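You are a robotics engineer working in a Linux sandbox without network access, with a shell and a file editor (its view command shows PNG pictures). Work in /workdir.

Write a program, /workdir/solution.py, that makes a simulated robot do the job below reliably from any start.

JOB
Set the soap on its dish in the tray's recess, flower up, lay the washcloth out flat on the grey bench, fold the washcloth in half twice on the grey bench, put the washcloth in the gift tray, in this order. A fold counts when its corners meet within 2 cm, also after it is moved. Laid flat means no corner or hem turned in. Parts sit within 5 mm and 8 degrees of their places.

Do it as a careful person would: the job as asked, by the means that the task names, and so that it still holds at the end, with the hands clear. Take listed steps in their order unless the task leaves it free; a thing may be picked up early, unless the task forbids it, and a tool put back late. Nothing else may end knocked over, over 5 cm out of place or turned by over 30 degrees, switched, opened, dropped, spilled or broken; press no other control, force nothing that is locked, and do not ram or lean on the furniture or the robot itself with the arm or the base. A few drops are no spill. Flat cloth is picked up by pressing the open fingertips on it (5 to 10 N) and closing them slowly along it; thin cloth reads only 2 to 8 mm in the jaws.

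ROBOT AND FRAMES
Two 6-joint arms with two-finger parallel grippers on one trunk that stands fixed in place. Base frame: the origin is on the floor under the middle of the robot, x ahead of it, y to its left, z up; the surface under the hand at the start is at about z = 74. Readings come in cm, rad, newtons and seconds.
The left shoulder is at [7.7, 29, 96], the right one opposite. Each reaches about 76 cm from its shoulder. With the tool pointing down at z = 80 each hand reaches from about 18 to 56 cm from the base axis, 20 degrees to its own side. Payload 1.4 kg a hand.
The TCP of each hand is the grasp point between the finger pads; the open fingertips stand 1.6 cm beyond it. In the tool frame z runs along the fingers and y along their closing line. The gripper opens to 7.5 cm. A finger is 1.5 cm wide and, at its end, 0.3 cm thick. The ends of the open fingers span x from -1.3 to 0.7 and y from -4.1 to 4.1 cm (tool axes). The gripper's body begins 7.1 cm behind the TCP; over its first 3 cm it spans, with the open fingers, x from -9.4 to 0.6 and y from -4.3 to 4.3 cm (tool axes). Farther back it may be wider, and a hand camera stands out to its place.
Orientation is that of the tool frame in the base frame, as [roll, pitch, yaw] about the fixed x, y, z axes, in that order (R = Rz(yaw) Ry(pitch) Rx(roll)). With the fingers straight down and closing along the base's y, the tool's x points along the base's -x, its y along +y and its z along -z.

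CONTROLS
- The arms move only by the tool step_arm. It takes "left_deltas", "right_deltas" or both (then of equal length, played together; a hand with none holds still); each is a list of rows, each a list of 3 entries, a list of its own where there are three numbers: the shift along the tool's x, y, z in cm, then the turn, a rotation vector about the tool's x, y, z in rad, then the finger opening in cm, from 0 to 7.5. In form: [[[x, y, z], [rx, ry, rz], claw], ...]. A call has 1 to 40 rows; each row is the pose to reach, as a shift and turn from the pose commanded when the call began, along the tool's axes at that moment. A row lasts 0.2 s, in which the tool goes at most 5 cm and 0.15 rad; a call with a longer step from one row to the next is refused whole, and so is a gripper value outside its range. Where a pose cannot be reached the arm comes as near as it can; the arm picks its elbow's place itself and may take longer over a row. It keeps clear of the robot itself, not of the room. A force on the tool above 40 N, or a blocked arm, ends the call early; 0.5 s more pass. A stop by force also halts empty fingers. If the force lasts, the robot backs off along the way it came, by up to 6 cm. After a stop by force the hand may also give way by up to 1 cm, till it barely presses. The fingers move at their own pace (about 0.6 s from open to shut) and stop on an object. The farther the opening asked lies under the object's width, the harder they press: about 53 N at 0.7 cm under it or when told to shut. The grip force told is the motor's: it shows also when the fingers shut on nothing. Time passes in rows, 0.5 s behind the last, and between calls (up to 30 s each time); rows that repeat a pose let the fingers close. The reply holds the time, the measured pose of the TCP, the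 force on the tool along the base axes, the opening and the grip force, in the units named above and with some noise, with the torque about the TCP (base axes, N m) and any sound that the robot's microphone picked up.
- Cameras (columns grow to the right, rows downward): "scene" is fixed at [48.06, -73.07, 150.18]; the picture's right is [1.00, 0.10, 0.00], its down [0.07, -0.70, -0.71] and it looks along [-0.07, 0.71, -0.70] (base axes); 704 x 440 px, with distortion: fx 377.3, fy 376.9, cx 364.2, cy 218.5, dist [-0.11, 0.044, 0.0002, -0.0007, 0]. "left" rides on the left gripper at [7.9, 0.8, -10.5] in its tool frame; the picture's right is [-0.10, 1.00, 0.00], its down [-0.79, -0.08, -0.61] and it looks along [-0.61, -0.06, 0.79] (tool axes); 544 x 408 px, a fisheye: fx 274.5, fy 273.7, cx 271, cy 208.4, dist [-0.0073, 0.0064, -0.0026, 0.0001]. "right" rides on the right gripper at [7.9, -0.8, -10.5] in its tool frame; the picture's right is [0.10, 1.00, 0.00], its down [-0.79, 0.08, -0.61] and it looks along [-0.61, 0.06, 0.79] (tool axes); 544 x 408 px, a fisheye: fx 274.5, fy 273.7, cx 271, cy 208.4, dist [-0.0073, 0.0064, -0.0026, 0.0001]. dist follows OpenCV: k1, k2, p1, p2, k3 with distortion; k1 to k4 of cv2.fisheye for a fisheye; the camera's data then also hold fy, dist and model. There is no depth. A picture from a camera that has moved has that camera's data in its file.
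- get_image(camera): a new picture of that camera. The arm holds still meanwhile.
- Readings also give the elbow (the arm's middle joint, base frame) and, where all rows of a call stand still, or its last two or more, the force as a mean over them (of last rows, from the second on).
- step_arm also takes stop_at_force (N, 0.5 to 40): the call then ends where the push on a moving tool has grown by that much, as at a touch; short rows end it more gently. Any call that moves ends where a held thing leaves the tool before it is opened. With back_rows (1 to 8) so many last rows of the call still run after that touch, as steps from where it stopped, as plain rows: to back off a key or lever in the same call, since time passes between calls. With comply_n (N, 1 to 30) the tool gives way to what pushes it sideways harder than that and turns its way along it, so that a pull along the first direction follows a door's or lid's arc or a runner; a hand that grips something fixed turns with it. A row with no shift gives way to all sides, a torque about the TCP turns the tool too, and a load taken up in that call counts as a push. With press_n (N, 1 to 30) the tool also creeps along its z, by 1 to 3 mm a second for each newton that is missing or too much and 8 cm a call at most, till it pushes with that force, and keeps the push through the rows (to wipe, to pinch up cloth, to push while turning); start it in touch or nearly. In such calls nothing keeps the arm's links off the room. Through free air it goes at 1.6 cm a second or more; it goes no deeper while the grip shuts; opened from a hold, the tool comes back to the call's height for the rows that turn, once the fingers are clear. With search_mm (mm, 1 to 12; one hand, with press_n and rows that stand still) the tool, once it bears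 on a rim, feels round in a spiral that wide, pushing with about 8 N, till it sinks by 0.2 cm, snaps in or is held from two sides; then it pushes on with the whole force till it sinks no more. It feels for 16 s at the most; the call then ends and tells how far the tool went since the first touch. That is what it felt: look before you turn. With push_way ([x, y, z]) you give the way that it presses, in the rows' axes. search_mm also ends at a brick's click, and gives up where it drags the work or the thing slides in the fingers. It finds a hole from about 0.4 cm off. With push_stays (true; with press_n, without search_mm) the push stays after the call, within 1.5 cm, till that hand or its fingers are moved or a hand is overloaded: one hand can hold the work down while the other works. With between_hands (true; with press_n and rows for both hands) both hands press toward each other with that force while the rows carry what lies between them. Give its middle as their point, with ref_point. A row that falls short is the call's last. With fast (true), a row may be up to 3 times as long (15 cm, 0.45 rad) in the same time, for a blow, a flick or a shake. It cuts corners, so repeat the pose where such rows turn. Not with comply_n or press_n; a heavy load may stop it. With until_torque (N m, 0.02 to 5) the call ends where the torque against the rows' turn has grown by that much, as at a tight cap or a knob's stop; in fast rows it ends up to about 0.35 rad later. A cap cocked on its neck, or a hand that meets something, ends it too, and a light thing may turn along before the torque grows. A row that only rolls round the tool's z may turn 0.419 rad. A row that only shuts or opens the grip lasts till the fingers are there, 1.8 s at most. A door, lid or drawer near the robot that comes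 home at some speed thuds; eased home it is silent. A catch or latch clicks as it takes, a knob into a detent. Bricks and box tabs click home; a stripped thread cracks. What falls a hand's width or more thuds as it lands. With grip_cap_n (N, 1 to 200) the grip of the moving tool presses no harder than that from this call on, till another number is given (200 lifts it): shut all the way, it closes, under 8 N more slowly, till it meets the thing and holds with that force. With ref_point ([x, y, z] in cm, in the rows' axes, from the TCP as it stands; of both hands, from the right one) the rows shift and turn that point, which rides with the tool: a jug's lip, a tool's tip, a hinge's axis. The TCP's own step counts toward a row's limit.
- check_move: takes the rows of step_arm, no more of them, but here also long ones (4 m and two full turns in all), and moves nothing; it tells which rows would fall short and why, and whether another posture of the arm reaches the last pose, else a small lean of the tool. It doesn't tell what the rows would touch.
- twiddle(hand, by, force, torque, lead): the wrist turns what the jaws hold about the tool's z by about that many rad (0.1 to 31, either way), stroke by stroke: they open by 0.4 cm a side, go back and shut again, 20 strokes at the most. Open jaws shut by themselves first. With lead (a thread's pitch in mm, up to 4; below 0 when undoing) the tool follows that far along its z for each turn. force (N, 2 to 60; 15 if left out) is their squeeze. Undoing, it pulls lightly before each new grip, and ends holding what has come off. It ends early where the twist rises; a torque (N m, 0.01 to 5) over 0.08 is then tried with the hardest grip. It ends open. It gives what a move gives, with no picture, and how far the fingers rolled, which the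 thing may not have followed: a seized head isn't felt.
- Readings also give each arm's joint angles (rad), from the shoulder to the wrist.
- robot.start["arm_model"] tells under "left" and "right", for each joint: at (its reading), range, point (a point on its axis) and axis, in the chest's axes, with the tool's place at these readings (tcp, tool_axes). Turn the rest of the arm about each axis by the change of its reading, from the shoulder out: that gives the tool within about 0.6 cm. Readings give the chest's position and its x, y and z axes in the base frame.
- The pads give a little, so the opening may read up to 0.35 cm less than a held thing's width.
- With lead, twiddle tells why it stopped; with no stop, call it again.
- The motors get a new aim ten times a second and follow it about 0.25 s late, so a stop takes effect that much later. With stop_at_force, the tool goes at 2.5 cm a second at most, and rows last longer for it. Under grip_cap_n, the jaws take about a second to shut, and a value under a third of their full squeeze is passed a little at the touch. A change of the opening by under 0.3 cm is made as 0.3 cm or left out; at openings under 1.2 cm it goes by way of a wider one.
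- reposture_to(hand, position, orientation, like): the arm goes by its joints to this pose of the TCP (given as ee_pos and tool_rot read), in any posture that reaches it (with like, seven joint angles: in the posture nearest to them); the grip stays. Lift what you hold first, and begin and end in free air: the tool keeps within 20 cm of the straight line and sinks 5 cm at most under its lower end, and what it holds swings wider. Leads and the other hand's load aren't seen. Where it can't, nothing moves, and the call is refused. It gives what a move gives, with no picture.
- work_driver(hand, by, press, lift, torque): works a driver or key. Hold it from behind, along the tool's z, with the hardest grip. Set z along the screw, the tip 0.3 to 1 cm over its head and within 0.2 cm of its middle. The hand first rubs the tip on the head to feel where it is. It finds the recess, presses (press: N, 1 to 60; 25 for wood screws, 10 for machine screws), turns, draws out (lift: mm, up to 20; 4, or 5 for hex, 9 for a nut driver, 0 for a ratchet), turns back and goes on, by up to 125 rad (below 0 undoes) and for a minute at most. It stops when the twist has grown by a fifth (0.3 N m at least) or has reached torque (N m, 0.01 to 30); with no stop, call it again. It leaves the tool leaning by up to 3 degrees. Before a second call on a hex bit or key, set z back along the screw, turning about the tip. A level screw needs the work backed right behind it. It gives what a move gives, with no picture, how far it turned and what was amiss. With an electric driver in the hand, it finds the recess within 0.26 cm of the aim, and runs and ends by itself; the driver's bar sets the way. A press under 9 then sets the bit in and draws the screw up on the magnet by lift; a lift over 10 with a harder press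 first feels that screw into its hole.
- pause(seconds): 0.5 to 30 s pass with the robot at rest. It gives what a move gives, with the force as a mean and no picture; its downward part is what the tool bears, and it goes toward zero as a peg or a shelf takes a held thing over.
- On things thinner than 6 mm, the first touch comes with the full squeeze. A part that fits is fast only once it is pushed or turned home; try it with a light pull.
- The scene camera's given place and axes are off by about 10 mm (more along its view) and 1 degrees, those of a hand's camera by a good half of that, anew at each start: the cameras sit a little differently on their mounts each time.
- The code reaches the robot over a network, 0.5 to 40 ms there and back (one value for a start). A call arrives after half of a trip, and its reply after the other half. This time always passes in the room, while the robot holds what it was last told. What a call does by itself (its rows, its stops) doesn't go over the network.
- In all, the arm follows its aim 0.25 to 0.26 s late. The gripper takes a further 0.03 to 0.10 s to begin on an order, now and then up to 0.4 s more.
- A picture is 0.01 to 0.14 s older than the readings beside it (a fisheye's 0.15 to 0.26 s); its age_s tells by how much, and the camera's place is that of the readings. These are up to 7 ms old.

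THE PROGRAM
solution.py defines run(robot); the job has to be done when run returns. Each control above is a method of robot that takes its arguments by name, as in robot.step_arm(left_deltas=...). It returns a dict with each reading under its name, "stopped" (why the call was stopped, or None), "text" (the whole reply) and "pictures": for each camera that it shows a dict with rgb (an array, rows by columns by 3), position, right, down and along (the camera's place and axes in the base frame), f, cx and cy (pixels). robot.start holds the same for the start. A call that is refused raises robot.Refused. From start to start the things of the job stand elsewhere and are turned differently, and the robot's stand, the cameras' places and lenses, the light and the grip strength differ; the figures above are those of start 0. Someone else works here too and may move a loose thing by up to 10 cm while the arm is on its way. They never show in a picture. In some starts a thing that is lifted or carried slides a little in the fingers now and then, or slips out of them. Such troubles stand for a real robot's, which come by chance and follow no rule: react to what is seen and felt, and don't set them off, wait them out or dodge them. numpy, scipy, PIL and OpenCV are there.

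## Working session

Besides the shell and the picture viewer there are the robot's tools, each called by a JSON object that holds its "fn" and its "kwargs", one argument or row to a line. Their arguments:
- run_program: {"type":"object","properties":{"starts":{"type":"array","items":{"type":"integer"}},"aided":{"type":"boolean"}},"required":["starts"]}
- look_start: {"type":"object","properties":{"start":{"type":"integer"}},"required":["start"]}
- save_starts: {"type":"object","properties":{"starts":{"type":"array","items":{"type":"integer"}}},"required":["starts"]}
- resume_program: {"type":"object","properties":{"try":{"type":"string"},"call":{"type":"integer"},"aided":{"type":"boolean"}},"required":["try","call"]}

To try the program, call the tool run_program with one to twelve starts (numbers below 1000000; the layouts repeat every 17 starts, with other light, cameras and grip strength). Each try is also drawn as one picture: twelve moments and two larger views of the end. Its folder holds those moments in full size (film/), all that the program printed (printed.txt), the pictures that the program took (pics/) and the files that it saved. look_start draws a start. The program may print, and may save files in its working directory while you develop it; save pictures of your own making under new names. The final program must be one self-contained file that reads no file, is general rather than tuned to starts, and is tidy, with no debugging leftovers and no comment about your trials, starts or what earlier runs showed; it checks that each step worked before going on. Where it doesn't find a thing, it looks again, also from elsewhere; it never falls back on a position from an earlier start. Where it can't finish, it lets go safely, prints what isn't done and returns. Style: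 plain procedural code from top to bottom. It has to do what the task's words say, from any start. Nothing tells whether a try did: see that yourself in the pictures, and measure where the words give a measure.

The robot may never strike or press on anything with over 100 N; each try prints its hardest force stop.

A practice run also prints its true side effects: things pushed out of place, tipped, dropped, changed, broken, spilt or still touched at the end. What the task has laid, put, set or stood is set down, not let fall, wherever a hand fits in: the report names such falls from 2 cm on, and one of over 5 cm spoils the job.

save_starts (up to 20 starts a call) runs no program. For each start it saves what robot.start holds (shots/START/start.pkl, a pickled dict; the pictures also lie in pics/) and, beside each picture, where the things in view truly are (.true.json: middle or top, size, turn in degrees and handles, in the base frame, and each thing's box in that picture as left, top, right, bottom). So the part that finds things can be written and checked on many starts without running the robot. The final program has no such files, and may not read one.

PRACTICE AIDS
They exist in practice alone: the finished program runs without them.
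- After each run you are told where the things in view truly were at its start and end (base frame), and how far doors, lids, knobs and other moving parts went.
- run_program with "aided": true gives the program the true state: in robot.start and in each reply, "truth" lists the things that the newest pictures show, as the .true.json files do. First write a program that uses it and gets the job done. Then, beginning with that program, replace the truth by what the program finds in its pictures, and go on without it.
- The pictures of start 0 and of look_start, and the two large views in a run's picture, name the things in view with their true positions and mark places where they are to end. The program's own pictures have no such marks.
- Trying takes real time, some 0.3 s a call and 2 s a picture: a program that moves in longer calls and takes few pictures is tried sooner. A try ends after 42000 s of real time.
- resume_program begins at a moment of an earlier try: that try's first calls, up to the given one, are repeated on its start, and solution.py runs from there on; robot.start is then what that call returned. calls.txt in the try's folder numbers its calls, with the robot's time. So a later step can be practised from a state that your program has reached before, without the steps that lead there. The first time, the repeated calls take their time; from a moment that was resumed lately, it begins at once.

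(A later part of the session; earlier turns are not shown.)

```bash
cd /workdir; cat src/50_things.py; cat dev/off.py dev/harness.py dev/mk.py dev/ed.py
```

```text
# ---------------------------------------------------------------- moving the dish and the soap

WIDTH = {"dish": DISH_SIZE[0], "soap": 2 * SOAP_RADIUS}
GRIP_HEIGHT = 1.1
PITCHES = (0, 6, -6, 12, -12, 18, -18, 24, 30, 36)


def room_around(thing, place):
    """For each point of the bench, the distance to the nearest thing but this one, and to the cloth."""
    views = [look("scene")]
    move("left", lookouts("left")[0])
    views.append(look("left"))
    park("left")

    def seen(layer, height):
        return np.fmax(*(mapped(view, layer, BENCH_Z + height) for view in views)) > 0.5

    cloth = seen("cloth", 1.0) & ~seen("bench", 1.0)
    taken = cloth | (seen("dish", 1.2) | seen("soap", 1.2)) & ~seen("bench", 1.2)
    taken &= length(MAP - place[:2]) > (5.6 if thing == "dish" else 3.6)
    taken = without_specks(taken, 3) | (beyond_box(MAP, world["tray"], TRAY_SIZE) < 0)
    world.update(room=distance_to(taken), heap=without_specks(cloth, 9))


def over_rim(points):
    """Whether points lie over the tray's walls or its ledge, or nearly."""
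    return ((beyond_box(points, world["tray"], TRAY_SIZE) < 0.4)
            & (beyond_box(points, on_tray(COMPARTMENT), np.full(2, COMPARTMENT_SIDE)) > -0.4))


def finger_marks(pose):
    """The ground plan of the open fingers, up to the height of the tray's rim."""
    front = 1.8 + 2.3 * np.tan(np.radians(max(28 - pose[4], 0)))
    return placed(pose[:4], [[ahead, aside, 0] for aside in (-4.2, 4.2) for ahead in (-0.3, front / 2, front)])


def grips(hand, thing, place, pitch, spare=0.0):
    """The poses of this pitch, with reach to spare, in which a hand holds a thing at a place; the roomiest first."""
    out = outward(hand, place)
    turns = wrap(place[3] + np.array([90, -90]) - out) if thing == "dish" else np.arange(-105, 106, 15)
    poses = [np.r_[place[:2], place[2] + GRIP_HEIGHT + abs(pitch) / 150, out + turn, pitch, 0, OPEN] for turn in turns]
    poses = [pose for pose in poses
             if (pose[2] > BENCH_Z + TRAY_SIZE[2] or not over_rim(finger_marks(pose)).any())
             and clear_of_beam(pose, spare)
             and all(reachable(hand, raised(pose, up), margin=spare / 9) for up in (0, 4))]

    def cramped(pose):
        failures = sum(length(pose[:2] - other[:2]) < 2 and abs(pose[3] - other[3]) < 20 for other in state["failed"])
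        return failures - min(on_map(world["room"], finger_marks(pose)[::3]).min(), 1.5) + abs(pose[3] - out) / 200

    return sorted(poses, key=cramped)


def common_pitch(hand, thing, places, spare):
    """The least pitch with which a hand holds a thing upright at all these places, or None."""
    return next((pitch for pitch in PITCHES if all(grips(hand, thing, place, pitch, spare) for place in places)), None)


def free_places(thing):
    """Places on the bare bench with room for a thing, the nearest to the right arm first."""
    room = np.minimum(world["room"], MAP[..., 0] - max(world["front"], BEAM_FRONT + 2))
    if world["board"] is not None:
        room = np.minimum(room, beyond_box(MAP, world["board"], BOARD_SIZE) + 1.0)
    points, room = MAP[::6, ::6].reshape(-1, 2), room[::6, ::6].ravel()
    cost = length(points - arms["right"]["base"][:2]).clip(45) + length(points - arms["left"]["base"][:2]).clip(45)
    cost += 4 * np.maximum((7.0 if thing == "dish" else 5.5) - room, 0) + 0.05 * points[:, 1]
    return [np.r_[points[i], BENCH_Z, 0] for i in np.argsort(cost)[:150] if room[i] > (4.5 if thing == "dish" else 3.5)]


def plan_move(thing, place, goal, spare):
    """The next move toward a goal, as hand, pitch and where to set the thing down; None if it is out of reach."""
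    direct = common_pitch("right", thing, (place, goal), spare)
    if direct is not None and direct <= 24:
        return "right", direct, goal
    best = (np.inf, None)
    for spot in free_places(thing)[:12] if common_pitch("left", thing, [place], spare) is not None else []:
        for yaw in range(-90, 90, 15) if thing == "dish" else (0,):
            stop = np.r_[spot[:3], yaw]
            second = common_pitch("right", thing, (stop, goal), spare)
            first = None if second is None else common_pitch("left", thing, (place, stop), spare)
            if first is not None and abs(first) + 2 * abs(second) < best[0]:
                best = abs(first) + 2 * abs(second), ("left", first, stop)
        if best[0] <= 24:
            break
    if direct is not None and 2 * direct <= best[0] + 12:
        return "right", direct, goal
    return best[1]


def drawing_way(hand, place):
    """The way toward the bench's middle along which a thing has the most room."""
    middle = np.array([max(world["front"] + 9, 36), 8 * SIDE[hand]])
    ways = [towards(heading(middle - place[:2]) + turn) for turn in sorted(range(-75, 76, 15), key=abs)]
    room = world["room"] if world["board"] is None else np.minimum(
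        world["room"], np.abs(beyond_box(MAP, world["board"], BOARD_SIZE)))
    room = np.minimum(room, MAP[..., 0] - world["front"])

    def merit(way):
        past_tray = beyond_box(place[:2] + np.outer([3, 6, 9], way), world["tray"], TRAY_SIZE).min()
        return min(on_map(room, [place[:2] + 9 * way])[0], 6.0) + 3 * min(past_tray, 3.0) + way @ ways[0]

    return max(ways, key=merit)


def far_grips(hand, thing, place):
    """Leaning grips that do for drawing a thing along: across it, or on one of the dish's end bars."""
    out = outward(hand, place)
    yaw = out + wrap(place[3] + 90 - out, 180) * (thing == "dish")
    poses = [pose_at(place, place[2] + GRIP_HEIGHT + 0.4, yaw, opening=OPEN)]
    for end in (1, -1) if thing == "dish" else ():
        bar = placed(place, [0, end * (DISH_SIZE[1] - DISH_BAR) / 2, DISH_SLATS + 0.9])
        poses.append(pose_at(bar, bar[2], out + wrap(place[3] - out, 180), opening=3.6))
    return sorted((pose for pose in (pitched(hand, pose, most=46) for pose in poses) if pose is not None),
                  key=lambda pose: pose[4])


def draw_nearer(thing, place):
    """Draws a thing that no upright grip reaches along the bench, toward its middle."""
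    hand = min(HANDS, key=lambda hand: length(place[:2] - arms[hand]["base"][:2]))
    poses = far_grips(hand, thing, place)
    if not poses:
        raise GiveUp(f"the {thing} is out of reach")
    if travel(hand, raised(poses[0], 3.5)):
        return
    place = sight_near(hand, thing, place)
    poses = [] if place is None else far_grips(hand, thing, place)
    if not poses:
        return
    pose = min(poses, key=lambda pose: length(pose[:4] - aim_of(hand)[:4]))
    if settle(hand, raised(pose, 1.5), within=0.2) and settle(hand, pose, within=0.2, tries=1):
        start = opened(aim_of(hand), 0)
        rows = [aim_of(hand)] * 9 + [start] * 8 + line(start, shifted(start, 9 * drawing_way(hand, place)), step=0.6)
        press(hand, 3, rows, grip_cap_n=25)
        play({hand: [opened(aim_of(hand), opening_of(hand) + 1.2)] * 3})
    lift_off(hand, 5.0, step=1.5)


def holds(hand, thing):
    return abs(opening_of(hand) - WIDTH[thing] + 0.15) < 0.5


def holds_solid(hand):
    return aim_of(hand)[6] == 0 and opening_of(hand) > 2.2


def sight_near(hand, thing, place):
    """The place of a thing that is expected close under the hand, or None."""
    view = look(hand)
    found, overlap = fit_thing(view, thing, place)
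    if overlap < 0.85 or length(found[:2] - place[:2]) > 2.5:
        found = spot_thing(view, thing)
    if found is None:
        return None
    lying, overlap = fit_thing(view, thing, found, free_height=True)
    return lying if lying[2] > found[2] + 0.9 and overlap > 0.8 else found


def pick_up(hand, thing, place, pitch):
    """Grips a thing and lifts it a little. Tells whether the hand holds it."""
    for _ in range(3):
        poses = grips(hand, thing, place, pitch)
        if not poses:
            return False
        near = length(aim_of(hand)[:2] - place[:2]) < 4 and abs(aim_of(hand)[3] - poses[0][3]) < 20
        if (move if near else travel)(hand, raised(poses[0], 4.0)):
            return False
        expected, place = place, sight_near(hand, thing, place)
        if place is None:
            return False
        if length(place[:2] - expected[:2]) < 1.5:
            break
    poses = grips(hand, thing, place, pitch)
    if not poses:
        return False
    pose = min(poses, key=lambda pose: abs(pose[3] - aim_of(hand)[3]))
    if not settle(hand, raised(pose, 2.2), within=0.2):
        return False
    blocked = move(hand, shifted(aim_of(hand), pose[:3] - true_tool(hand)[0]), step=0.8)
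    if not blocked and true_tool(hand)[0][2] < pose[2] + 0.7:
        settle(hand, pose, tries=1, from_here=True)
        set_opening(hand, 0.0, grip_cap_n=35)
        state["readings"].update(state["robot"].pause(seconds=0.5))
        state["held"] = in_hand(hand, place)
        if holds(hand, thing) and not move(hand, raised(aim_of(hand), 1.5), step=1.0) and holds(hand, thing):
            return True
    release(hand)
    return False


def in_hand(hand, place):
    """A held thing's place from the fingertips, along the hand's heading. The jaws centre and square it."""
    pose = true_pose(hand)
    return np.r_[(place[:2] - pose[:2]) @ towards(pose[3]), 0, place[2] - pose[2], 90]


def check_in_hand(hand, thing):
    """Measures again where the held thing sits in the fingers."""
    view, pose = look(hand), true_pose(hand)
    expected = np.r_[placed(pose[:4], state["held"][:3]), pose[3] + 90]
    found, overlap = fit_thing(view, thing, expected)
    if overlap > 0.75:
        state["held"] = in_hand(hand, found)
    return view


def release(hand):
    play({hand: [opened(aim_of(hand), opening) for opening in (6.2, 6.8, OPEN, OPEN)]})
    lift_off(hand, 4.5, step=1.5)


def carrying_height(start, goal):
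    """How high a thing's foot is carried: over the tray's rim, and over the cloth where that lies in the way."""
    way = np.linspace(start[:2], goal[:2], 40)
    over_cloth = on_map(distance_to(world["heap"]), way).min() < 1.5
    over_tray = beyond_box(way, world["tray"], TRAY_SIZE).min() < 5
    over_others = on_map(world["room"], way).min() < 4
    return max(BENCH_Z + (7.5 if over_cloth else 4.4 if over_tray else 4.0 if over_others else 2.0), goal[2] + 1.5)


def holding_pose(hand, thing, goal, pitch):
    """The pose in which the hand has the held thing at a goal, or None."""
    poses = grips(hand, thing, goal, pitch)
    if not poses:
        return None
    pose = min(poses, key=lambda pose: abs(pose[3] - aim_of(hand)[3]))
    return np.r_[goal[:3] - yawed(pose[3]) @ state["held"][:3], pose[3:6], 0.0]


def bring_over(hand, thing, goal, pitch):
    """Carries the held thing to just above a goal. Gives the picture taken there, or None."""
    pose, start = holding_pose(hand, thing, goal, pitch), aim_of(hand)
    if pose is None:
        return None
    above = raised(pose, carrying_height(start, goal) - goal[2])
    start[2] = max(start[2], above[2])
    if move(hand, start, above, raised(pose, 1.2), step=2.5) or not holds(hand, thing):
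        return None
    return check_in_hand(hand, thing)


def set_down(hand, thing, goal, pitch, within=0.3, feel=False):
    """Lowers the held thing onto its goal, where asked feeling for the recess, and lets go of it."""
    pose = holding_pose(hand, thing, goal, pitch)
    if pose is None or not settle(hand, raised(pose, 1.0), within) or not holds(hand, thing):
        return False
    rows = [aim_of(hand)] * 7
    if feel:
        turns = np.linspace(0, 2.5, 21)
        radii = np.interp(turns, [0, 1.5, 2.25, 2.5], [0, 1, 1, 0])
        rows += [shifted(rows[0], yawed(goal[3])[:2, :2] @ (radius * towards(360 * turn) * [0.4, 0.6]))
                 for turn, radius in zip(turns, radii)] + rows[:2]
    press(hand, 3, rows)
    release(hand)
    return True


def goal_of(thing, tray=None):
    return on_tray(RECESS if thing == "dish" else world["dish"] + UP * DISH_SLATS, tray)


def set_into_tray(hand, thing, pitch):
    """Sets the held thing down in its place, by where the hand's camera sees the tray."""
    for _ in range(3):
        view = bring_over(hand, thing, goal_of(thing), pitch)
        if view is None:
            return False
        tray, share = refine_box([view], world["tray"], TRAY_SIZE)
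        if share > 0.25:
            return set_down(hand, thing, goal_of(thing, tray), pitch, within=0.08, feel=thing == "dish")
        move(hand, raised(aim_of(hand), 12))
        follow_box(look(hand), "tray", TRAY_SIZE)
    return False


def set_on_bench(hand, thing, place, pitch):
    return bring_over(hand, thing, place, pitch) is not None and set_down(hand, thing, place, pitch)


def seated(thing, within=0.3):
    """Looks at a thing's place in the tray from close by and tells whether it sits there."""
    goal = goal_of(thing)
    views = []
    for yaw, pitch in ((0, 0), (60, 10)):
        travel("right", pose_at(goal[:2] + 3 * towards(goal[3] + yaw), goal[2] + 9, goal[3] + yaw, pitch, opening=OPEN))
        views.append(look("right"))
    misses = []
    for view in views:
        tray = refine_box([view], world["tray"], TRAY_SIZE, (10, 6, 3))[0]
        goal = goal_of(thing, tray)
        place, overlap = fit_thing(view, thing, goal)
        if overlap < 0.7:
            return False
        misses.append(np.r_[(place[:3] - goal[:3]) @ yawed(goal[3]), wrap(place[3] - goal[3], 180)])
    miss = np.mean(misses, 0)
    print(f"the {thing} is {miss[0]:.2f}, {miss[1]:.2f} cm from its place")
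    if thing == "dish":
        world["dish"] = RECESS + miss[:3] / 2
    elif not shows_flower(views[-1], place):
        raise GiveUp("the soap does not lie flower up")
    return np.abs(miss[:2]).max() < within and abs(miss[3]) < 5


def put_down_here(hand):
    """Ends a move that went wrong: what the hand still holds is lowered till it stands."""
    if holds_solid(hand):
        press(hand, 3, [aim_of(hand)] * 30)
    release(hand)


def move_toward_tray(thing, place):
    """Makes the next move with the dish or the soap. Tells whether it then sits in its place."""
    room_around(thing, place)
    plan = plan_move(thing, place, goal_of(thing), spare=min(0.8 + 0.3 * len(state["failed"]), 1.7))
    if plan is None:
        draw_nearer(thing, place)
        return False
    hand, pitch, stop = plan
    if not pick_up(hand, thing, place, pitch):
        state["failed"].append(aim_of(hand))
        return False
    done = set_into_tray(hand, thing, pitch) if hand == "right" else set_on_bench(hand, thing, stop, pitch)
    if not done and not (holds(hand, thing) and set_on_bench(hand, thing, place, pitch)):
        put_down_here(hand)
    return done and hand == "right" and seated(thing)
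"""offline: from off import *; V=load('runs/006_start0') -> views (made lazily)"""
import sys,pickle,glob,os,time
os.chdir('/workdir')
exec(''.join(open(f).read() for f in sorted(glob.glob('src/*.py'))))
np.set_printoptions(precision=2,suppress=True,linewidth=200)
from sheet import sheet
class _R: pass
def load(run):
    L=pickle.load(open((run if run.startswith('runs') else 'runs/'+run)+'/log.pkl','rb')); r=_R(); r.start=L['start']; begin(r); c=L['cal']
    for h in HANDS: arms[h].update(c['arms'][h]); set_errors(h,arms[h]['errors'])
    state.update(bench_tint=c['tint']); world.update(c['world'])
    if c['scene'] is not None: state['scene_errors']=c['scene']
    return L['views']
def mv(e):
    state['readings']=e['readings']; v=make_view(e['camera'],e['picture']); v['e']=e; return v
def top(e,centre,half=30,cell=0.15,z=74.3,marks=True):
    v=e if 'eye' in e else mv(e); e=v['e']; g=make_grid(np.array(centre)-half,np.array(centre)+half,cell)[::-1,::-1]
    im=np.nan_to_num(top_view(v,e['picture']['rgb'][:,:,::-1].astype(np.float32),g,z)).astype(np.uint8).copy()
    px=lambda p:tuple(int(x) for x in((g[0,0]-np.array(p)[:2])/cell)[::-1])
    t=e['truth'].get('washcloth')
    if t and marks:
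        for i,c in enumerate(t['own_corners']):
            q=on_level(v,project(v,np.array(c))[None],z)[0]; cv2.circle(im,px(q),3,(0,0,255),-1); cv2.putText(im,str(i),px(q),0,.6,(0,255,255),2)
    return im,px

# ================================================================ DEV HARNESS
import re, builtins, os, pickle, traceback, time
np.set_printoptions(precision=1, suppress=True, linewidth=200)
DEV = {'tag': '', 'views': [], 'truth': {}, 'calls': 0, 'log': [], 'odd': []}
def print(*a):
    with open('out.txt', 'a') as f: builtins.print('[%.0f #%d]' % (state.get('readings', {}).get('time_s', 0), DEV['calls']), *a, file=f)
def tag(t): DEV['tag'] = t
def _truth(r):
    t = r.get('truth')
    if isinstance(t, dict): t = t.get('things')
    for x in t or []: DEV['truth'][x['name']] = x
def truth(n): return DEV['truth'].get(n)
class Proxy:
    def __init__(s, r): s.r = r; s.start = r.start; s.Refused = r.Refused; _truth(r.start)
    def __getattr__(s, n):
        def f(**k):
            DEV['calls'] += 1
            r = getattr(s.r, n)(**k); _truth(r)
            if r.get('stopped'): print('STOPPED', DEV['tag'], r['stopped'], {a: b for a, b in k.items() if 'deltas' not in a})
            odd = [l for l in r.get('text', '').splitlines() if not re.match(r'(time_s|left_|right_|chest|left joints|right joints|picture|truth|scene:|left:|right:)', l)]
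            if odd and n != 'get_image' and not r.get('stopped'): DEV['odd'].append((DEV['calls'], DEV['tag'], odd))
            if any('short' in l or 'reach' in l for l in odd): print('ODD', DEV['tag'], ' / '.join(odd)[:300])
            if n != 'get_image': DEV['log'].append((DEV['calls'], DEV['tag'], {a: b for a, b in r.items() if a not in ('pictures', 'truth', 'text')}))
            return r
        return f
_make_view = make_view
def make_view(camera, picture):
    v = _make_view(camera, picture)
    who = '>'.join(DEV['stack'])
    DEV['views'].append(dict(camera=camera, picture=picture, readings={a: b for a, b in state['readings'].items() if a not in ('pictures', 'truth', 'text')},
        tag=DEV['tag'] or who, who=who, truth=dict(DEV['truth']), call=DEV['calls'], world=pickle.loads(pickle.dumps(world))))
    return v
def cal_state():
    return dict(arms={h: {k: arms[h][k] for k in ('errors', 'tip', 'mount') if k in arms[h]} for h in HANDS}, scene=state.get('scene_errors'), tint=state['bench_tint'], world=dict(world))
def load_cal(c):
    for h in HANDS:
        arms[h].update(c['arms'][h]); set_errors(h, arms[h]['errors']); take_bearings(h)
    state.update(scene_errors=c['scene'], bench_tint=c['tint']); world.update(c['world'])
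def key_of(robot): return '%.2f_%.1f_%.1f' % (robot.start['pictures']['scene']['f'], *robot.start['pictures']['scene']['position'][:2])
def quick_cal():
    k = key_of(state['robot'])
    if k in CALS:
        load_cal(pickle.loads(CALS[k])); move_both({h: opened(rest_pose(h), OPEN) for h in HANDS})
    else:
        calibrate(); pickle.dump((k, cal_state()), open('cal.pkl', 'wb'))
def corners(t=''):
    c = truth('washcloth'); C = np.array(c['own_corners'])
    print(t, 'corners', C.tolist(), 'open', c['lies_open'], 'top', c['top_z'], 'sides', length(C - np.roll(C, 1, 0)))
    return C
def _traced(name):
    f = globals()[name]
    def g(*a, **k):
        DEV['stack'].append(name); DEV['tag'] = '>'.join(DEV['stack'][-3:])
        try:
            r = f(*a, **k)
            if name in HOOK and DEV['truth']: HOOK[name](r, *a)
            if name in ('pick_up', 'set_down', 'pinch', 'scoop', 'plan_move', 'draw_nearer'):
                print('.', name, a[0], r if name != 'plan_move' else r and (r[:2], r[2].round(1).tolist()), *([opening_of(a[0])] if a[0] in HANDS else []))
            return r
        finally:
            DEV['stack'].pop(); DEV['tag'] = '>'.join(DEV['stack'][-3:])
    globals()[name] = g
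def _seated(r, thing, *a):
    if not DEV['views'][-1]['who'].endswith('seated'): return
    t = truth('wooden gift tray'); d = truth('soap dish' if thing == 'dish' else 'round soap'); y = wrap(t['yaw'], 180)
    print('TRUE', thing, r, np.round((np.array(d['centre'][:2]) - t['centre'][:2]) @ yawed(y)[:2, :2] - RECESS[:2], 2).tolist(), d['foot_top_z'][0], 'tilt', d['tilt'])
def _sheet(*a):
    c = truth('washcloth'); C = np.array(c['own_corners']); D = length(C[:, None] - C)
    print('TRUE cloth', C.tolist(), 'open', c['lies_open'], 'top', c['top_z'], 'gaps', np.sort(D[np.triu_indices(4, 1)]))
HOOK = {'seated': _seated, 'measure_sheet': _sheet, 'lay_in_tray': _sheet} if True else {}
DEV['stack'] = []
for _n in 'set_into_tray calibrate find_thing pick_up set_down seated draw_nearer plan_move uncover pinch scoop take_edge take_a_corner take_lowest_corner check_in_tray trail_out take_beside_tip take_neighbouring_corner lay_toward_robot lay_flat measure_sheet sight_corner fold_in_half fold_again lay_in_tray find_cloth check_in_hand'.split():
    if _n in globals(): _traced(_n)
_run = globals().get('run')
def run(robot):
    r = Proxy(robot)
    try:
        if 'exp' in globals():
            begin(r); exp(r)
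        else: _run(r)
    except Exception:
        print(traceback.format_exc()[-1500:])
    finally:
        pickle.dump(dict(views=DEV['views'], cal=cal_state(), start={a: b for a, b in robot.start.items() if a != 'pictures'}, log=DEV['log'], odd=DEV['odd']), open('log.pkl', 'wb'))
import sys,glob,pickle,os
os.chdir('/workdir')
s=''.join(open(f).read() for f in sorted(glob.glob('src/*.py')))
if len(sys.argv)>1:
    s+=open('dev/harness.py').read()
    cals={};starts={}
    for f in sorted(glob.glob('runs/*/cal.pkl')):
        k,c=pickle.load(open(f,'rb')); cals[k]=pickle.dumps(c); starts[k]=int(f.split('start')[1].split('/')[0])
    if sys.argv[1]!='log':
        d=open(sys.argv[1]).read()
        s+=('CALS=%r\nSTARTS=%r\n'%(cals,starts) if 'CALS' in d else '')+d
open('solution.py','w').write(s); compile(s,'solution.py','exec')
def sub(f,a,b):
    f='/workdir/src/'+f if '/' not in f else f
    s=open(f).read(); assert s.count(a)==1,(f,a,s.count(a)); open(f,'w').write(s.replace(a,b))
def fn(f,name,text):
    """replace top-level function name by text"""
    import re
    f='/workdir/src/'+f; s=open(f).read(); m=re.search(r'^def %s\(.*?(?=^\S|\Z)'%name,s[0:],re.S|re.M)
    a=s.index('def %s('%name); m=re.search(r'\n\n\n|\Z',s[a:]); b=a+m.start()
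    open(f,'w').write(s[:a]+text.strip('\n')+(s[b:] if m.group() else '\n'))
```

```bash
cd /workdir; cat src/20_arm.py; sed -n 1,216p src/30_cam.py
```

```text
# ---------------------------------------------------------------- geometry

def spin(vector):
    return Rotation.from_rotvec(vector).as_matrix()


def spin_of(matrix):
    return Rotation.from_matrix(matrix).as_rotvec()


def yawed(degrees):
    return spin(UP * np.radians(degrees))


def heading(vector):
    return np.degrees(np.arctan2(vector[1], vector[0]))


def towards(degrees):
    return np.array([np.cos(np.radians(degrees)), np.sin(np.radians(degrees))])


def wrap(degrees, period=360.0):
    return (degrees + period / 2) % period - period / 2


def length(vector):
    return np.linalg.norm(vector, axis=-1)


def unit(vector):
    return vector / (length(vector)[..., None] + 1e-9)


def ramp(values, zero, one):
    return np.clip((values - zero) / (one - zero), 0.0, 1.0)


def across(vector):
    """A level direction turned a quarter turn to the left."""
    return np.array([-vector[1], vector[0]])


def tool_axes(yaw, pitch, roll):
    lean = Rotation.from_euler("xyz", [roll, -pitch, yaw], degrees=True).as_matrix()
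    return lean @ np.diag([-1.0, 1.0, -1.0])


def tool_angles(axes):
    roll, pitch, yaw = Rotation.from_matrix(axes @ np.diag([-1.0, 1.0, -1.0])).as_euler("xyz", degrees=True)
    return np.array([yaw, -pitch, roll])


def outward(hand, place):
    """The heading from the arm's shoulder to a place."""
    return heading(np.asarray(place)[:2] - arms[hand]["base"][:2])


def forward_kinematics(hand, joints):
    azimuth, shoulder, elbow, pitch, swing, roll = (np.asarray(joints)[..., i, None] for i in range(6))
    out = np.concatenate([np.cos(azimuth), np.sin(azimuth), 0 * azimuth], -1)
    lean, forearm = np.pi - shoulder - elbow - pitch, shoulder + elbow - ELBOW_BEND
    link = np.sin(lean) * out - np.cos(lean) * UP
    hinge = np.cos(lean) * out + np.sin(lean) * UP
    wrist = (arms[hand]["base"] + WRIST_LINK * link
             + (SHOULDER_OUT + UPPER_ARM * np.sin(shoulder) + FOREARM * np.sin(forearm)) * out
             + (UPPER_ARM * np.cos(shoulder) + FOREARM * np.cos(forearm)) * UP)
    z = np.cos(swing) * link + np.sin(swing) * np.cross(UP, out)
    x = -np.cos(roll) * hinge - np.sin(roll) * np.cross(hinge, z)
    return wrist + TOOL_ASIDE * x + TOOL_LENGTH * z, np.stack([x, np.cross(z, x), z], -1)


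def inverse_kinematics(hand, place, axes):
    x, z = axes[:, 0], axes[:, 2]
    wrist = place - TOOL_ASIDE * x - TOOL_LENGTH * z - arms[hand]["base"]
    azimuth = np.arctan2(wrist[1], wrist[0])
    out = np.array([np.cos(azimuth), np.sin(azimuth), 0.0])
    lean = np.arctan2(z @ out, -z[2])
    far = wrist @ out - SHOULDER_OUT - WRIST_LINK * np.sin(lean)
    high = wrist[2] + WRIST_LINK * np.cos(lean)
    bend = np.arccos(np.clip((far ** 2 + high ** 2 - UPPER_ARM ** 2 - FOREARM ** 2) / (2 * UPPER_ARM * FOREARM), -1, 1))
    shoulder = np.arctan2(far, high) - np.arctan2(FOREARM * np.sin(bend), UPPER_ARM + FOREARM * np.cos(bend))
    hinge = np.cos(lean) * out + np.sin(lean) * UP
    return np.array([azimuth, shoulder, bend + ELBOW_BEND, np.pi - lean - shoulder - bend - ELBOW_BEND,
                     np.arcsin(z[1] * out[0] - z[0] * out[1]), np.arctan2(-x @ np.cross(hinge, z), -x @ hinge)])


def joint_error(joints, errors):
    """True less read joint angles: a constant offset and a sag under the arm's weight."""
    _, shoulder, elbow, pitch, swing, _ = np.moveaxis(np.asarray(joints), -1, 0)
    at_wrist = np.sin(shoulder + elbow + pitch) * np.cos(swing)
    at_elbow = at_wrist + 2.6 * np.sin(shoulder + elbow - ELBOW_BEND)
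    at_swing = np.cos(shoulder + elbow + pitch) * np.sin(swing)
    load = np.stack([at_elbow + 4 * np.sin(shoulder), at_elbow, at_wrist, at_swing], -1)
    none = 0 * load[..., :1]
    return errors[:6] + np.concatenate([none, load * errors[6:10], none], -1)


def base_error(hand, errors):
    """The tilt and shift of the whole arm, the shift being given for the tool in its home posture."""
    tilt, home = spin(np.r_[errors[13:15], 0.0]), HOME_JOINTS
    read, bent = forward_kinematics(hand, np.array([home, home + joint_error(home, errors)]))[0]
    return tilt, read + errors[10:13] - tilt @ bent


def true_kinematics(hand, joints, errors):
    tilt, shift = base_error(hand, errors)
    place, axes = forward_kinematics(hand, joints + joint_error(joints, errors))
    return tilt @ place + shift, tilt @ axes


def set_errors(hand, errors):
    arms[hand].update(errors=errors, base_error=base_error(hand, errors))


def read_tool(hand):
    readings = state["readings"]
    return np.array(readings[hand + "_ee_pos"]), Rotation.from_euler("xyz", readings[hand + "_tool_rot"]).as_matrix()


def read_joints(hand):
    return inverse_kinematics(hand, *read_tool(hand))


def true_tool(hand):
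    """Where the fingertips are now, and the tool's axes, with the arm's errors taken out."""
    place, axes = true_kinematics(hand, read_joints(hand), arms[hand]["errors"])
    return place + axes @ arms[hand]["tip"], axes


def true_pose(hand):
    place, axes = true_tool(hand)
    return np.r_[place, tool_angles(axes), arms[hand]["aim"][6]]


def leant_axes(hand, pose, lean):
    """The tool's axes in a pose, leant outward by so many degrees."""
    along = towards(outward(hand, pose))
    return spin(np.radians(lean) * np.array([along[1], -along[0], 0.0])) @ tool_axes(*pose[3:6])


def joints_for(hand, pose, lean=0.0):
    """The joint readings that bring the fingertips to a pose, leant outward by so many degrees."""
    axes = leant_axes(hand, pose, lean)
    tilt, shift = arms[hand]["base_error"]
    joints = inverse_kinematics(hand, (pose[:3] - axes @ arms[hand]["tip"] - shift) @ tilt, tilt.T @ axes)
    return joints - joint_error(joints - joint_error(joints, arms[hand]["errors"]), arms[hand]["errors"])


def reachable(hand, pose, lean=0.0, margin=0.0):
    joints = joints_for(hand, np.asarray(pose, float), lean)
    return bool(np.all(joints > JOINT_LOW + margin) and np.all(joints < JOINT_HIGH - margin))


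def needed_lean(hand, pose):
    """The least lean, outward or else inward, with which the arm reaches a pose, or None."""
    if reachable(hand, pose):
        return 0.0
    for lean in (*range(5, 95, 5), *range(-5, -35, -5)):
        if reachable(hand, pose, lean):
            short, enough = lean - 5.0 * np.sign(lean), float(lean)
            while abs(enough - short) > 0.2:
                middle = (short + enough) / 2
                short, enough = (short, middle) if reachable(hand, pose, middle) else (middle, enough)
            return enough
    return None


def clear_of_beam(pose, margin=0.0):
    points = pose[:3] + GRIPPER @ tool_axes(*pose[3:6]).T
    return bool(np.all((points[:, 0] > BEAM_FRONT + margin) | (points[:, 2] > BEAM_TOP + margin / 3)))


def pitched(hand, pose, most=40):
    """The pose with the least further pitch that the arm reaches it with, or None."""
    for pitch in np.arange(pose[4], most + 0.1, 2.0):
        trial = np.r_[pose[:4], pitch, pose[5:]]
        if reachable(hand, trial, margin=0.02) and clear_of_beam(trial):
            return trial
    return None


def pose_at(place, z, yaw, pitch=0.0, roll=0.0, opening=0.0):
    return np.r_[place[0], place[1], z, yaw, pitch, roll, opening]


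def shifted(pose, shift):
    return pose + np.r_[shift, np.zeros(7 - len(shift))]


def raised(pose, height):
    return shifted(pose, UP * height)


def opened(pose, opening):
    return np.r_[pose[:6], opening]


# ---------------------------------------------------------------- motion

def begin(robot):
    state.update(robot=robot, readings=dict(robot.start), bench_tint={})
    world.clear()
    chest = np.array(robot.start["chest position"])
    for hand in HANDS:
        points = np.array(robot.start["arm_model"][hand]["point"])
        arms[hand] = {"base": np.round(chest + [points[0, 0], points[0, 1], points[1, 2]], 1),
                      "tip": FINGERTIP, "aim": np.r_[np.zeros(6), robot.start[hand + "_finger_gap"]]}
        set_errors(hand, ERROR_MEAN)
        take_bearings(hand)


def take_bearings(hand):
    """Goes on from the measured pose, where the commanded one is not known."""
    arms[hand].update(sent=read_tool(hand), aim=true_pose(hand))


def aim_of(hand):
    return arms[hand]["aim"].copy()


def opening_of(hand):
    return state["readings"][hand + "_finger_gap"]


def line(start, goal, step=4.0):
    """Rows from one pose to another, at most a step apart."""
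    change = goal - start
    count = int(np.ceil(max(length(change[:3]) / step, np.abs(change[3:6]).sum() / (1.7 * max(step, 2.0)), 1.0)))
    return [start + change * (i + 1) / count for i in range(count)]


def through(start, goals, step=4.0):
    rows = []
    for goal in goals:
        rows += line(rows[-1] if rows else start, goal, step)
    return rows


def stretched(rows, start, count):
    """The same path in so many rows."""
    path = np.array([start] + list(rows))
    at = np.linspace(0, len(rows), count + 1)[1:]
    return list(np.array([np.interp(at, np.arange(len(path)), column) for column in path.T]).T)


def commands_for(paths):
    """Turns poses into the arms' own terms, with rows put in where a step would be too long."""
    count = max(len(rows) for rows in paths.values())
    joints = {}
    for hand, rows in paths.items():
        joints[hand] = [np.r_[inverse_kinematics(hand, *arms[hand]["sent"]), arms[hand]["aim"][6]]]
        for pose in stretched(rows, arms[hand]["aim"], count):
            lean = needed_lean(hand, pose)
            if lean is None:
                raise Mishap(f"the {hand} hand does not reach {np.round(pose[:4])}")
            joints[hand].append(np.r_[joints_for(hand, pose, lean), pose[6]])
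    parts = np.ones(count)
    for hand in paths:
        places, axes = forward_kinematics(hand, np.array(joints[hand])[:, :6])
        turns = length(spin_of(axes[1:] @ axes[:-1].transpose(0, 2, 1)))
        swings = np.abs(np.diff(joints[hand], axis=0))[:, :6].max(1)
        parts = np.ceil(np.max([parts, turns / 0.13, swings / 0.16, length(np.diff(places, axis=0)) / 4.6], 0))
    at = np.concatenate([i + np.arange(1, n + 1) / n for i, n in enumerate(parts)])
    commands = {}
    for hand in paths:
        rows = np.array([np.interp(at, np.arange(count + 1), column) for column in np.array(joints[hand]).T]).T
        commands[hand] = (*forward_kinematics(hand, rows[:, :6]), rows[:, 6])
    return commands


def play(paths, **options):
    """Runs rows of poses for one hand or both. Returns why the arm stopped early, or None."""
    commands = commands_for(paths)
    count = len(next(iter(commands.values()))[2])
    size = 40 if options else 20
    for first in range(0, count, size):
        deltas = {}
        for hand, (places, axes, openings) in commands.items():
            place, frame = arms[hand]["sent"]
            span = range(first, min(first + size, count))
            deltas[hand + "_deltas"] = [[((places[i] - place) @ frame).round(2).tolist(),
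                                         spin_of(frame.T @ axes[i]).round(4).tolist(),
                                         float(openings[i].clip(0, OPEN).round(2))] for i in span]
            arms[hand]["sent"] = places[span[-1]], axes[span[-1]]
            arms[hand]["aim"] = opened(paths[hand][-1], openings[span[-1]])
        reply = state["robot"].step_arm(**deltas, **options)
        state["readings"].update(reply)
        reason = reply["stopped"] or next((key for key in reply if "out of reach" in key), None)
        if reason:
            for hand in paths:
                take_bearings(hand)
            return reason
    return None


def move(hand, *goals, step=4.0, **options):
    return play({hand: through(aim_of(hand), goals, step)}, **options)


def move_both(goals, step=4.0):
    return play({hand: line(aim_of(hand), goal, step) for hand, goal in goals.items()})


def set_opening(hand, opening, **options):
    return play({hand: [opened(aim_of(hand), opening)]}, **options)


def come_to_rest(hand):
    for _ in range(4):
        before = read_joints(hand)
        state["readings"].update(state["robot"].pause(seconds=0.5))
        if np.abs(read_joints(hand) - before).max() < 0.02:
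            break


def settle(hand, goal, within=0.15, tries=3, from_here=False):
    """Moves to a pose in free air and works off what the joints' friction leaves. Tells whether it got there."""
    if not from_here and move(hand, goal, step=2.0):
        return False
    for _ in range(tries):
        miss = goal[:3] - true_tool(hand)[0]
        if length(miss) < within or length(miss) > 2.5 or move(hand, shifted(aim_of(hand), 0.8 * miss)):
            break
    return length(goal[:3] - true_tool(hand)[0]) < within + 0.7


def press(hand, force, rows, **options):
    """Pushes straight down with a force while the hand goes through these rows."""
    down = (-UP @ arms[hand]["sent"][1]).tolist()
    play({hand: rows}, press_n=force, push_way=down, **options)
    take_bearings(hand)
    place, axes = arms[hand]["sent"]
    arms[hand]["sent"] = place - UP * force / 12.0, axes
    arms[hand]["aim"][2] -= force / 12.0


def lift_off(hand, height, step=1.0):
    """Rises from a touch, after which the arm's command is known again."""
    move(hand, raised(aim_of(hand), height), step=step)
    place, axes = read_tool(hand)
    arms[hand].update(sent=(place, axes), aim=true_pose(hand))


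def rest_pose(hand):
    return np.r_[REST[hand], 0.0, 0.0, arms[hand]["aim"][6]]


def travel(hand, goal, height=86.0):
    """Goes to a pose by way of a height that clears all that lies on the bench."""
    if length(read_tool(hand)[0] - arms[hand]["sent"][0]) > 1.8:
        take_bearings(hand)
    start = aim_of(hand)
    legs = [raised(start, height - start[2])] if start[2] < height - 0.5 else []
    legs += [raised(goal, height - goal[2])] if goal[2] < height - 0.5 else []
    return move(hand, *legs, goal)


def park(*hands):
    for hand in hands:
        if length(aim_of(hand)[:3] - rest_pose(hand)[:3]) > 1.0:
            travel(hand, rest_pose(hand))


# ---------------------------------------------------------------- pictures

def to_pixels(lens, points):
    """Pixels of points given in the camera's own axes."""
    k = lens["dist"]
    if lens["model"] == "fisheye":
        radius = np.hypot(points[..., 0], points[..., 1]) + 1e-9
        angle = np.arctan2(radius, points[..., 2])
        square = angle ** 2
        scale = angle * (1 + square * (k[0] + square * (k[1] + square * (k[2] + square * k[3])))) / radius
        x, y = points[..., 0] * scale, points[..., 1] * scale
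    else:
        depth = np.maximum(points[..., 2], 1e-3)
        a, b = np.clip(points[..., 0] / depth, -2, 2), np.clip(points[..., 1] / depth, -2, 2)
        square = a * a + b * b
        scale = 1 + square * (k[0] + square * (k[1] + square * k[4]))
        x = a * scale + 2 * k[2] * a * b + k[3] * (square + 2 * a * a)
        y = b * scale + k[2] * (square + 2 * b * b) + 2 * k[3] * a * b
    return np.stack([lens["f"] * x + lens["cx"], lens["fy"] * y + lens["cy"]], -1)


def project(view, points):
    return to_pixels(view, (np.asarray(points) - view["eye"]) @ view["frame"])


def sight_lines(view, pixels):
    """The directions, in the base frame, that pixels look along."""
    pixels = np.asarray(pixels, np.float64)
    matrix = np.array([[view["f"], 0, view["cx"]], [0, view["fy"], view["cy"]], [0, 0, 1]])
    undistort = cv2.fisheye.undistortPoints if view["model"] == "fisheye" else cv2.undistortPoints
    flat = undistort(pixels.reshape(-1, 1, 2), matrix, np.array(view["dist"], np.float64)).reshape(-1, 2)
    return (unit(np.c_[flat, np.ones(len(flat))]) @ view["frame"].T).reshape(pixels.shape[:-1] + (3,))


def on_level(view, pixels, z):
    lines = sight_lines(view, pixels)
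    return view["eye"] + lines * ((z - view["eye"][2]) / np.minimum(lines[..., 2:], -1e-3))


def sample(image, pixels):
    return map_coordinates(image, [pixels[..., 1], pixels[..., 0]], order=1, mode="nearest")


def in_picture(view, pixels, border=3):
    height, width = view["gray"].shape
    return ((pixels[..., 0] > border) & (pixels[..., 0] < width - 1 - border)
            & (pixels[..., 1] > border) & (pixels[..., 1] < height - 1 - border))


def camera_errors(camera):
    return state.get("scene_errors", np.zeros(6)) if camera == "scene" else arms[camera]["errors"]


def camera_place(view, errors):
    """A camera's true place and axes, given the errors of its mount and of the arm that carries it."""
    eye, frame = view["mount"]
    eye, frame = eye + errors[-6:-3], spin(errors[-3:]) @ frame
    if view["camera"] == "scene":
        return eye, frame
    place, axes = true_kinematics(view["camera"], view["joints"], errors)
    return place + axes @ eye, axes @ frame


def make_view(camera, picture):
    """A picture with its camera's true place and its colours as tints against the bench's."""
    view = {key: picture[key] for key in ("f", "fy", "cx", "cy", "dist", "model")}
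    eye = np.array(picture["position"])
    frame = spin(spin_of(np.array([picture["right"], picture["down"], picture["along"]]).T))
    view.update(camera=camera, mount=(eye, frame))
    if camera != "scene":
        place, axes = read_tool(camera)
        mount = arms[camera].setdefault("mount", ((eye - place) @ axes, axes.T @ frame))
        view.update(mount=mount, joints=read_joints(camera), opening=opening_of(camera))
    view["eye"], view["frame"] = camera_place(view, camera_errors(camera))
    rgb = picture["rgb"].astype(np.float32)
    smooth = np.log(cv2.GaussianBlur(rgb, (0, 0), 0.8) + 5)
    tint = smooth[..., :2] - smooth[..., 1:]
    gray = rgb.mean(2)
    if camera not in state["bench_tint"]:
        state["bench_tint"][camera] = bench_tint(tint, gray)
    bench = state["bench_tint"][camera]
    red, yellow = tint[..., 0] - bench[0], tint[..., 1] - bench[1]
    view.update(rgb=rgb * np.exp([-bench[0], 0, bench[1]]).astype(np.float32), gray=gray, red=red, yellow=yellow)
    view["wood"] = (red > 0.12) & (yellow > 0.16) & (gray > 25)
    view["cloth"] = ramp(yellow, 0.07, 0.22) * (red < 0.08) * (gray > 20) * (rgb[..., 0] < 248)
    rosy = ramp(red - 0.7 * yellow, 0.08, 0.16) * (gray > 20)
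    view["dish"] = np.minimum(rosy, ramp(yellow, 0.11, 0.22))
    view["soap"] = np.min([rosy, ramp(yellow, 0.24, 0.12), ramp(red, 0.13, 0.22)], 0)
    view["bench"] = (np.abs(red) < 0.055) & (np.abs(yellow) < 0.09) & (gray > 30)
    level = cv2.GaussianBlur(gray, (0, 0), 1.0)
    dark = (level < 68) & (yellow < 0.14) & (red < 0.25) & ((cv2.GaussianBlur(red, (0, 0), 1.5) > 0.04) | (level < 30))
    thin = np.ones((2, 2) if camera == "scene" else (5, 5), np.uint8)
    view["dark"] = cv2.dilate(cv2.morphologyEx(dark.astype(np.uint8), cv2.MORPH_OPEN, thin), np.ones((5, 5), np.uint8))
    view["glare"] = (rgb[..., 0] > 243) * ramp(yellow, 0.2, 0.1) * ramp(red, -0.03, 0.03)
    return view


def bench_tint(tint, gray):
    """The bench is the greenest of the large grey areas."""
    grey = tint[(gray > 70) & (gray < 235) & (np.abs(tint[..., 1] - 0.04) < 0.12) & (np.abs(tint[..., 0] + 0.05) < 0.2)]
    greenest = grey[grey[:, 0] < np.percentile(grey[:, 0], 10) + 0.04]
    return np.median(greenest, 0)


def look(camera):
    if camera != "scene":
        come_to_rest(camera)
    return make_view(camera, state["robot"].get_image(camera=camera)["pictures"][camera])


def top_view(view, layer, grid, z):
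    """A layer of a picture as it lies on a level; where the picture does not reach it is NaN."""
    pixels = project(view, np.dstack([grid, np.full(grid.shape[:2], z)])).astype(np.float32)
    return cv2.remap(np.asarray(layer, np.float32), pixels[..., 0], pixels[..., 1], cv2.INTER_LINEAR,
                     borderValue=(np.nan,) * 3)


def make_grid(low, high, cell):
    return np.dstack(np.meshgrid(np.arange(low[0], high[0], cell), np.arange(low[1], high[1], cell), indexing="ij"))


# ---------------------------------------------------------------- boxes and their outlines

def placed(place, points):
    """Points of a thing that stands at [x, y, z of its foot, yaw], in the base frame."""
    return np.asarray(points) @ yawed(place[3]).T + place[:3]


def box_outline(size, eye, step):
    """Points on a box's outline as seen from an eye (in the box's axes), with the edges' directions."""
    half, middle = size / 2, UP * size[2] / 2
    eye = eye - middle
    points, directions = [], []
    for a in range(3):
        b, c = (a + 1) % 3, (a + 2) % 3
        for sign_b, sign_c in ((1, 1), (1, -1), (-1, 1), (-1, -1)):
            if (sign_b * eye[b] > half[b]) != (sign_c * eye[c] > half[c]):
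                edge = np.zeros((max(int((size[a] - 0.6) / step), 1), 3))
                edge[:, a] = np.linspace(-1, 1, len(edge) + 2)[1:-1] * (half[a] - 0.2)
                edge[:, b], edge[:, c] = sign_b * half[b], sign_c * half[c]
                points.append(edge + middle)
                directions.append(np.tile(np.eye(3)[a], (len(edge), 1)))
    return np.vstack(points), np.vstack(directions)


def outline_in(view, place, size, step=0.8):
    """A box's outline points, their pixels and the outward normals there."""
    points, directions = box_outline(size, (view["eye"] - place[:3]) @ yawed(place[3]), step)
    pixels = project(view, placed(place, points))
    along = unit(project(view, placed(place, points + 0.05 * directions)) - pixels)
    normals = np.c_[along[:, 1], -along[:, 0]]
    inward = project(view, placed(place, points + 0.02 * (UP * size[2] / 2 - points))) - pixels
    return points, pixels, normals * -np.sign((inward * normals).sum(1, keepdims=True))


def steepest_fall(layer, pixels, normals, reach, allowed=None):
    """Along each normal, the pixel where a layer falls most steeply, and by how much a pixel."""
    steps = np.arange(-reach - 2, reach + 2.01, 0.5)
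    probes = pixels[:, None] + steps[None, :, None] * normals[:, None]
    fall = -2 * gaussian_filter1d(sample(layer, probes), 2, axis=1, order=1)
    merit = fall * (1 - 0.3 * np.abs(steps) / (reach + 2))
    if allowed is not None:
        merit = merit * allowed(probes, normals[:, None])
    rows, best = np.arange(len(pixels)), merit.argmax(1).clip(1, len(steps) - 2)
    before, peak, after = (fall[rows, best + i] for i in (-1, 0, 1))
    shift = np.clip(0.5 * (before - after) / np.minimum(before - 2 * peak + after, -1e-6), -1, 1)
    return probes[rows, best] + 0.5 * shift[:, None] * normals, merit[rows, best]


def wood_edges(view, place, size, reach):
    """The outline points of a wooden box that are seen, with their normals and the pixels found."""
    points, pixels, normals = outline_in(view, place, size)
    wood = view["wood"].astype(np.float32)
    found, merit = steepest_fall(
        view["rgb"][..., 0] - view["rgb"][..., 2], pixels, normals, reach,
        lambda probes, out: (sample(wood, probes + 4 * out) < 0.5) & (sample(wood, probes - 2 * out) > 0.5))
    good = (merit > 4) & in_picture(view, pixels) & in_picture(view, found) & (sample(view["dark"], found) == 0)
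    return points[good], normals[good], found[good]


def find_box(views, size, avoid=None):
    """Searches the bench for a wooden box: wood inside its rim and none outside. Gives its place and score."""
    cell, band = 0.5, 1.5
    grid = make_grid((5, -75), (90, 70), cell)
    wood = sum(np.nan_to_num(top_view(view, view["wood"], grid, BENCH_Z + 0.7 * size[2]), nan=0.3) for view in views)
    wood = wood / len(views) * (length(np.abs(grid) - [6, 20]) < 75)
    if avoid is not None:
        wood[(np.abs((grid - avoid[:2]) @ yawed(avoid[3])[:2, :2]) < TRAY_SIZE[:2] / 2 + 4).all(2)] = 0
    patch = make_grid((-23, -23), (23 + cell / 2,) * 2, cell)
    best = (None, -np.inf)
    for yaw in range(-90, 90, 3):
        beyond = (np.abs(patch @ yawed(yaw)[:2, :2]) - size[:2] / 2).max(2)
        inside, outside = beyond < -0.5, (beyond > 0.8) & (beyond < 0.8 + 2 * band)
        kernel = (inside / inside.sum() - outside / outside.sum()).astype(np.float32)
        scores = cv2.filter2D(wood, -1, kernel, borderType=cv2.BORDER_CONSTANT)
        at = np.unravel_index(scores.argmax(), scores.shape)
        if scores[at] > best[1]:
            best = np.r_[grid[at], BENCH_Z, yaw], scores[at]
    return best


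def refine_box(views, place, size, reaches=(12, 6, 3)):
    """Fits a wooden box's place on the bench to its outline. Gives the place and the share of it that fits."""
    def misses(change, edges):
        trial = place + np.insert(change, 2, 0)
        return np.concatenate([((project(view, placed(trial, points)) - found) * normals).sum(1)
                               for view, (points, normals, found) in zip(views, edges)] + [0.01 * change])

    for reach in reaches:
        edges = [wood_edges(view, place, size, reach) for view in views]
        fit = least_squares(misses, np.zeros(3), args=(edges,), loss="cauchy", f_scale=max(0.7, reach / 5))
        place = place + np.insert(fit.x, 2, 0)
    whole = sum(len(outline_in(view, place, size)[0]) for view in views)
    return place, np.sum(np.abs(fit.fun[:-3]) < 1.5) / whole
```

```bash
cd /workdir; ls runs | awk -F_ '{print $1}' | sort | uniq -c | tail -12; cat dev/tr.py; python3 dev/tr.py 'runs/024*' 'runs/025*' 'runs/026*' 'runs/027*'; cat dev/raw.py; nproc
```

```text
     12 016
     12 017
      1 018
      1 019
      1 020
      1 021
     12 022
      1 023
     12 024
     12 025
     12 028
     12 029
import sys,re; sys.path.insert(0,'/workdir/dev')
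from off import *
for run in sum([sorted(glob.glob('runs/'+g)) for g in sys.argv[1].split(',')],[]):
    L=open(run+'/out.txt').read().splitlines(); V=load(run); log=pickle.load(open(run+'/log.pkl','rb'))['log']
    for i,l in enumerate(L):
        if 'FOLDED' in l:
            j=next((j for j in range(i,len(L)) if 'INTRAY' in L[j]),None)
            if j is None: continue
            f=lambda l:np.array(eval(re.search(r'\[\[.*?\]\]',l).group()))
            a,b=f(l),f(L[j]); sc=next(x for x in L[i:j] if 'scoop' in x); c=int(re.search(r'#(\d+)',sc).group(1))
            rs=[r for k,t,r in log if c-3<=k<=c+3]; r=[r for k,t,r in log if k==c-1][0]; r0=[r for k,t,r in log if k==c-2][0]
            state['readings']=r; p=true_pose('right'); state['readings']=r0; p0=true_pose('right')
            e=[e for e in V if e['call']<c and 'washcloth' in e['truth']][-1]; A=min(e['truth']['washcloth']['own_corners'],key=lambda q:q[2])
            print(run[5:],'gap',sc.split()[-1],[r['right_finger_gap'] for r in rs[3:]],'dy',(b-a)[:,1].round(1),'dx',(b-a)[:,0].round(1),'pose',(p[:3]-A).round(1),p[3:6].round(),'from',(p0[:2]-A[:2]).round(1),'tray',round(world['tray'][3]),'D',a[2,:2],b[2,:2])
"""raw.py RUNGLOBS TAGREGEX cols width [marks] : raw pictures w/ true corners"""
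import sys,re; sys.path.insert(0,'/workdir/dev')
from off import *
a=sys.argv[1:]+[None]*5; ims=[]; W=int(a[3] or 400)
if os.path.exists('viz/a.png'): os.remove('viz/a.png')
for run in sum([sorted(glob.glob('runs/'+g)) for g in a[0].split(',')],[]):
    V=load(run)
    for k,e in enumerate(V):
        if re.search(a[1],f"{k}:{e['camera']}:{e['tag']}:"):
            im=e['picture']['rgb'][:,:,::-1].copy(); v=mv(e)
            if a[4]!='0':
                for i,c in enumerate(e['truth']['washcloth']['own_corners']): cv2.circle(im,tuple(int(x) for x in project(v,np.array(c))),2,(0,0,255),-1)
            im=cv2.resize(im,(W,W*3//4),interpolation=cv2.INTER_AREA)
            cv2.putText(im,f"s{run.split('start')[1]} {k} {e['camera'][0]} {e['tag'][-26:]}",(3,14),0,.45,(0,255,255),1); ims.append(im)
print(len(ims)); sheet(ims,int(a[2] or 4),'viz/a.png')
2
```

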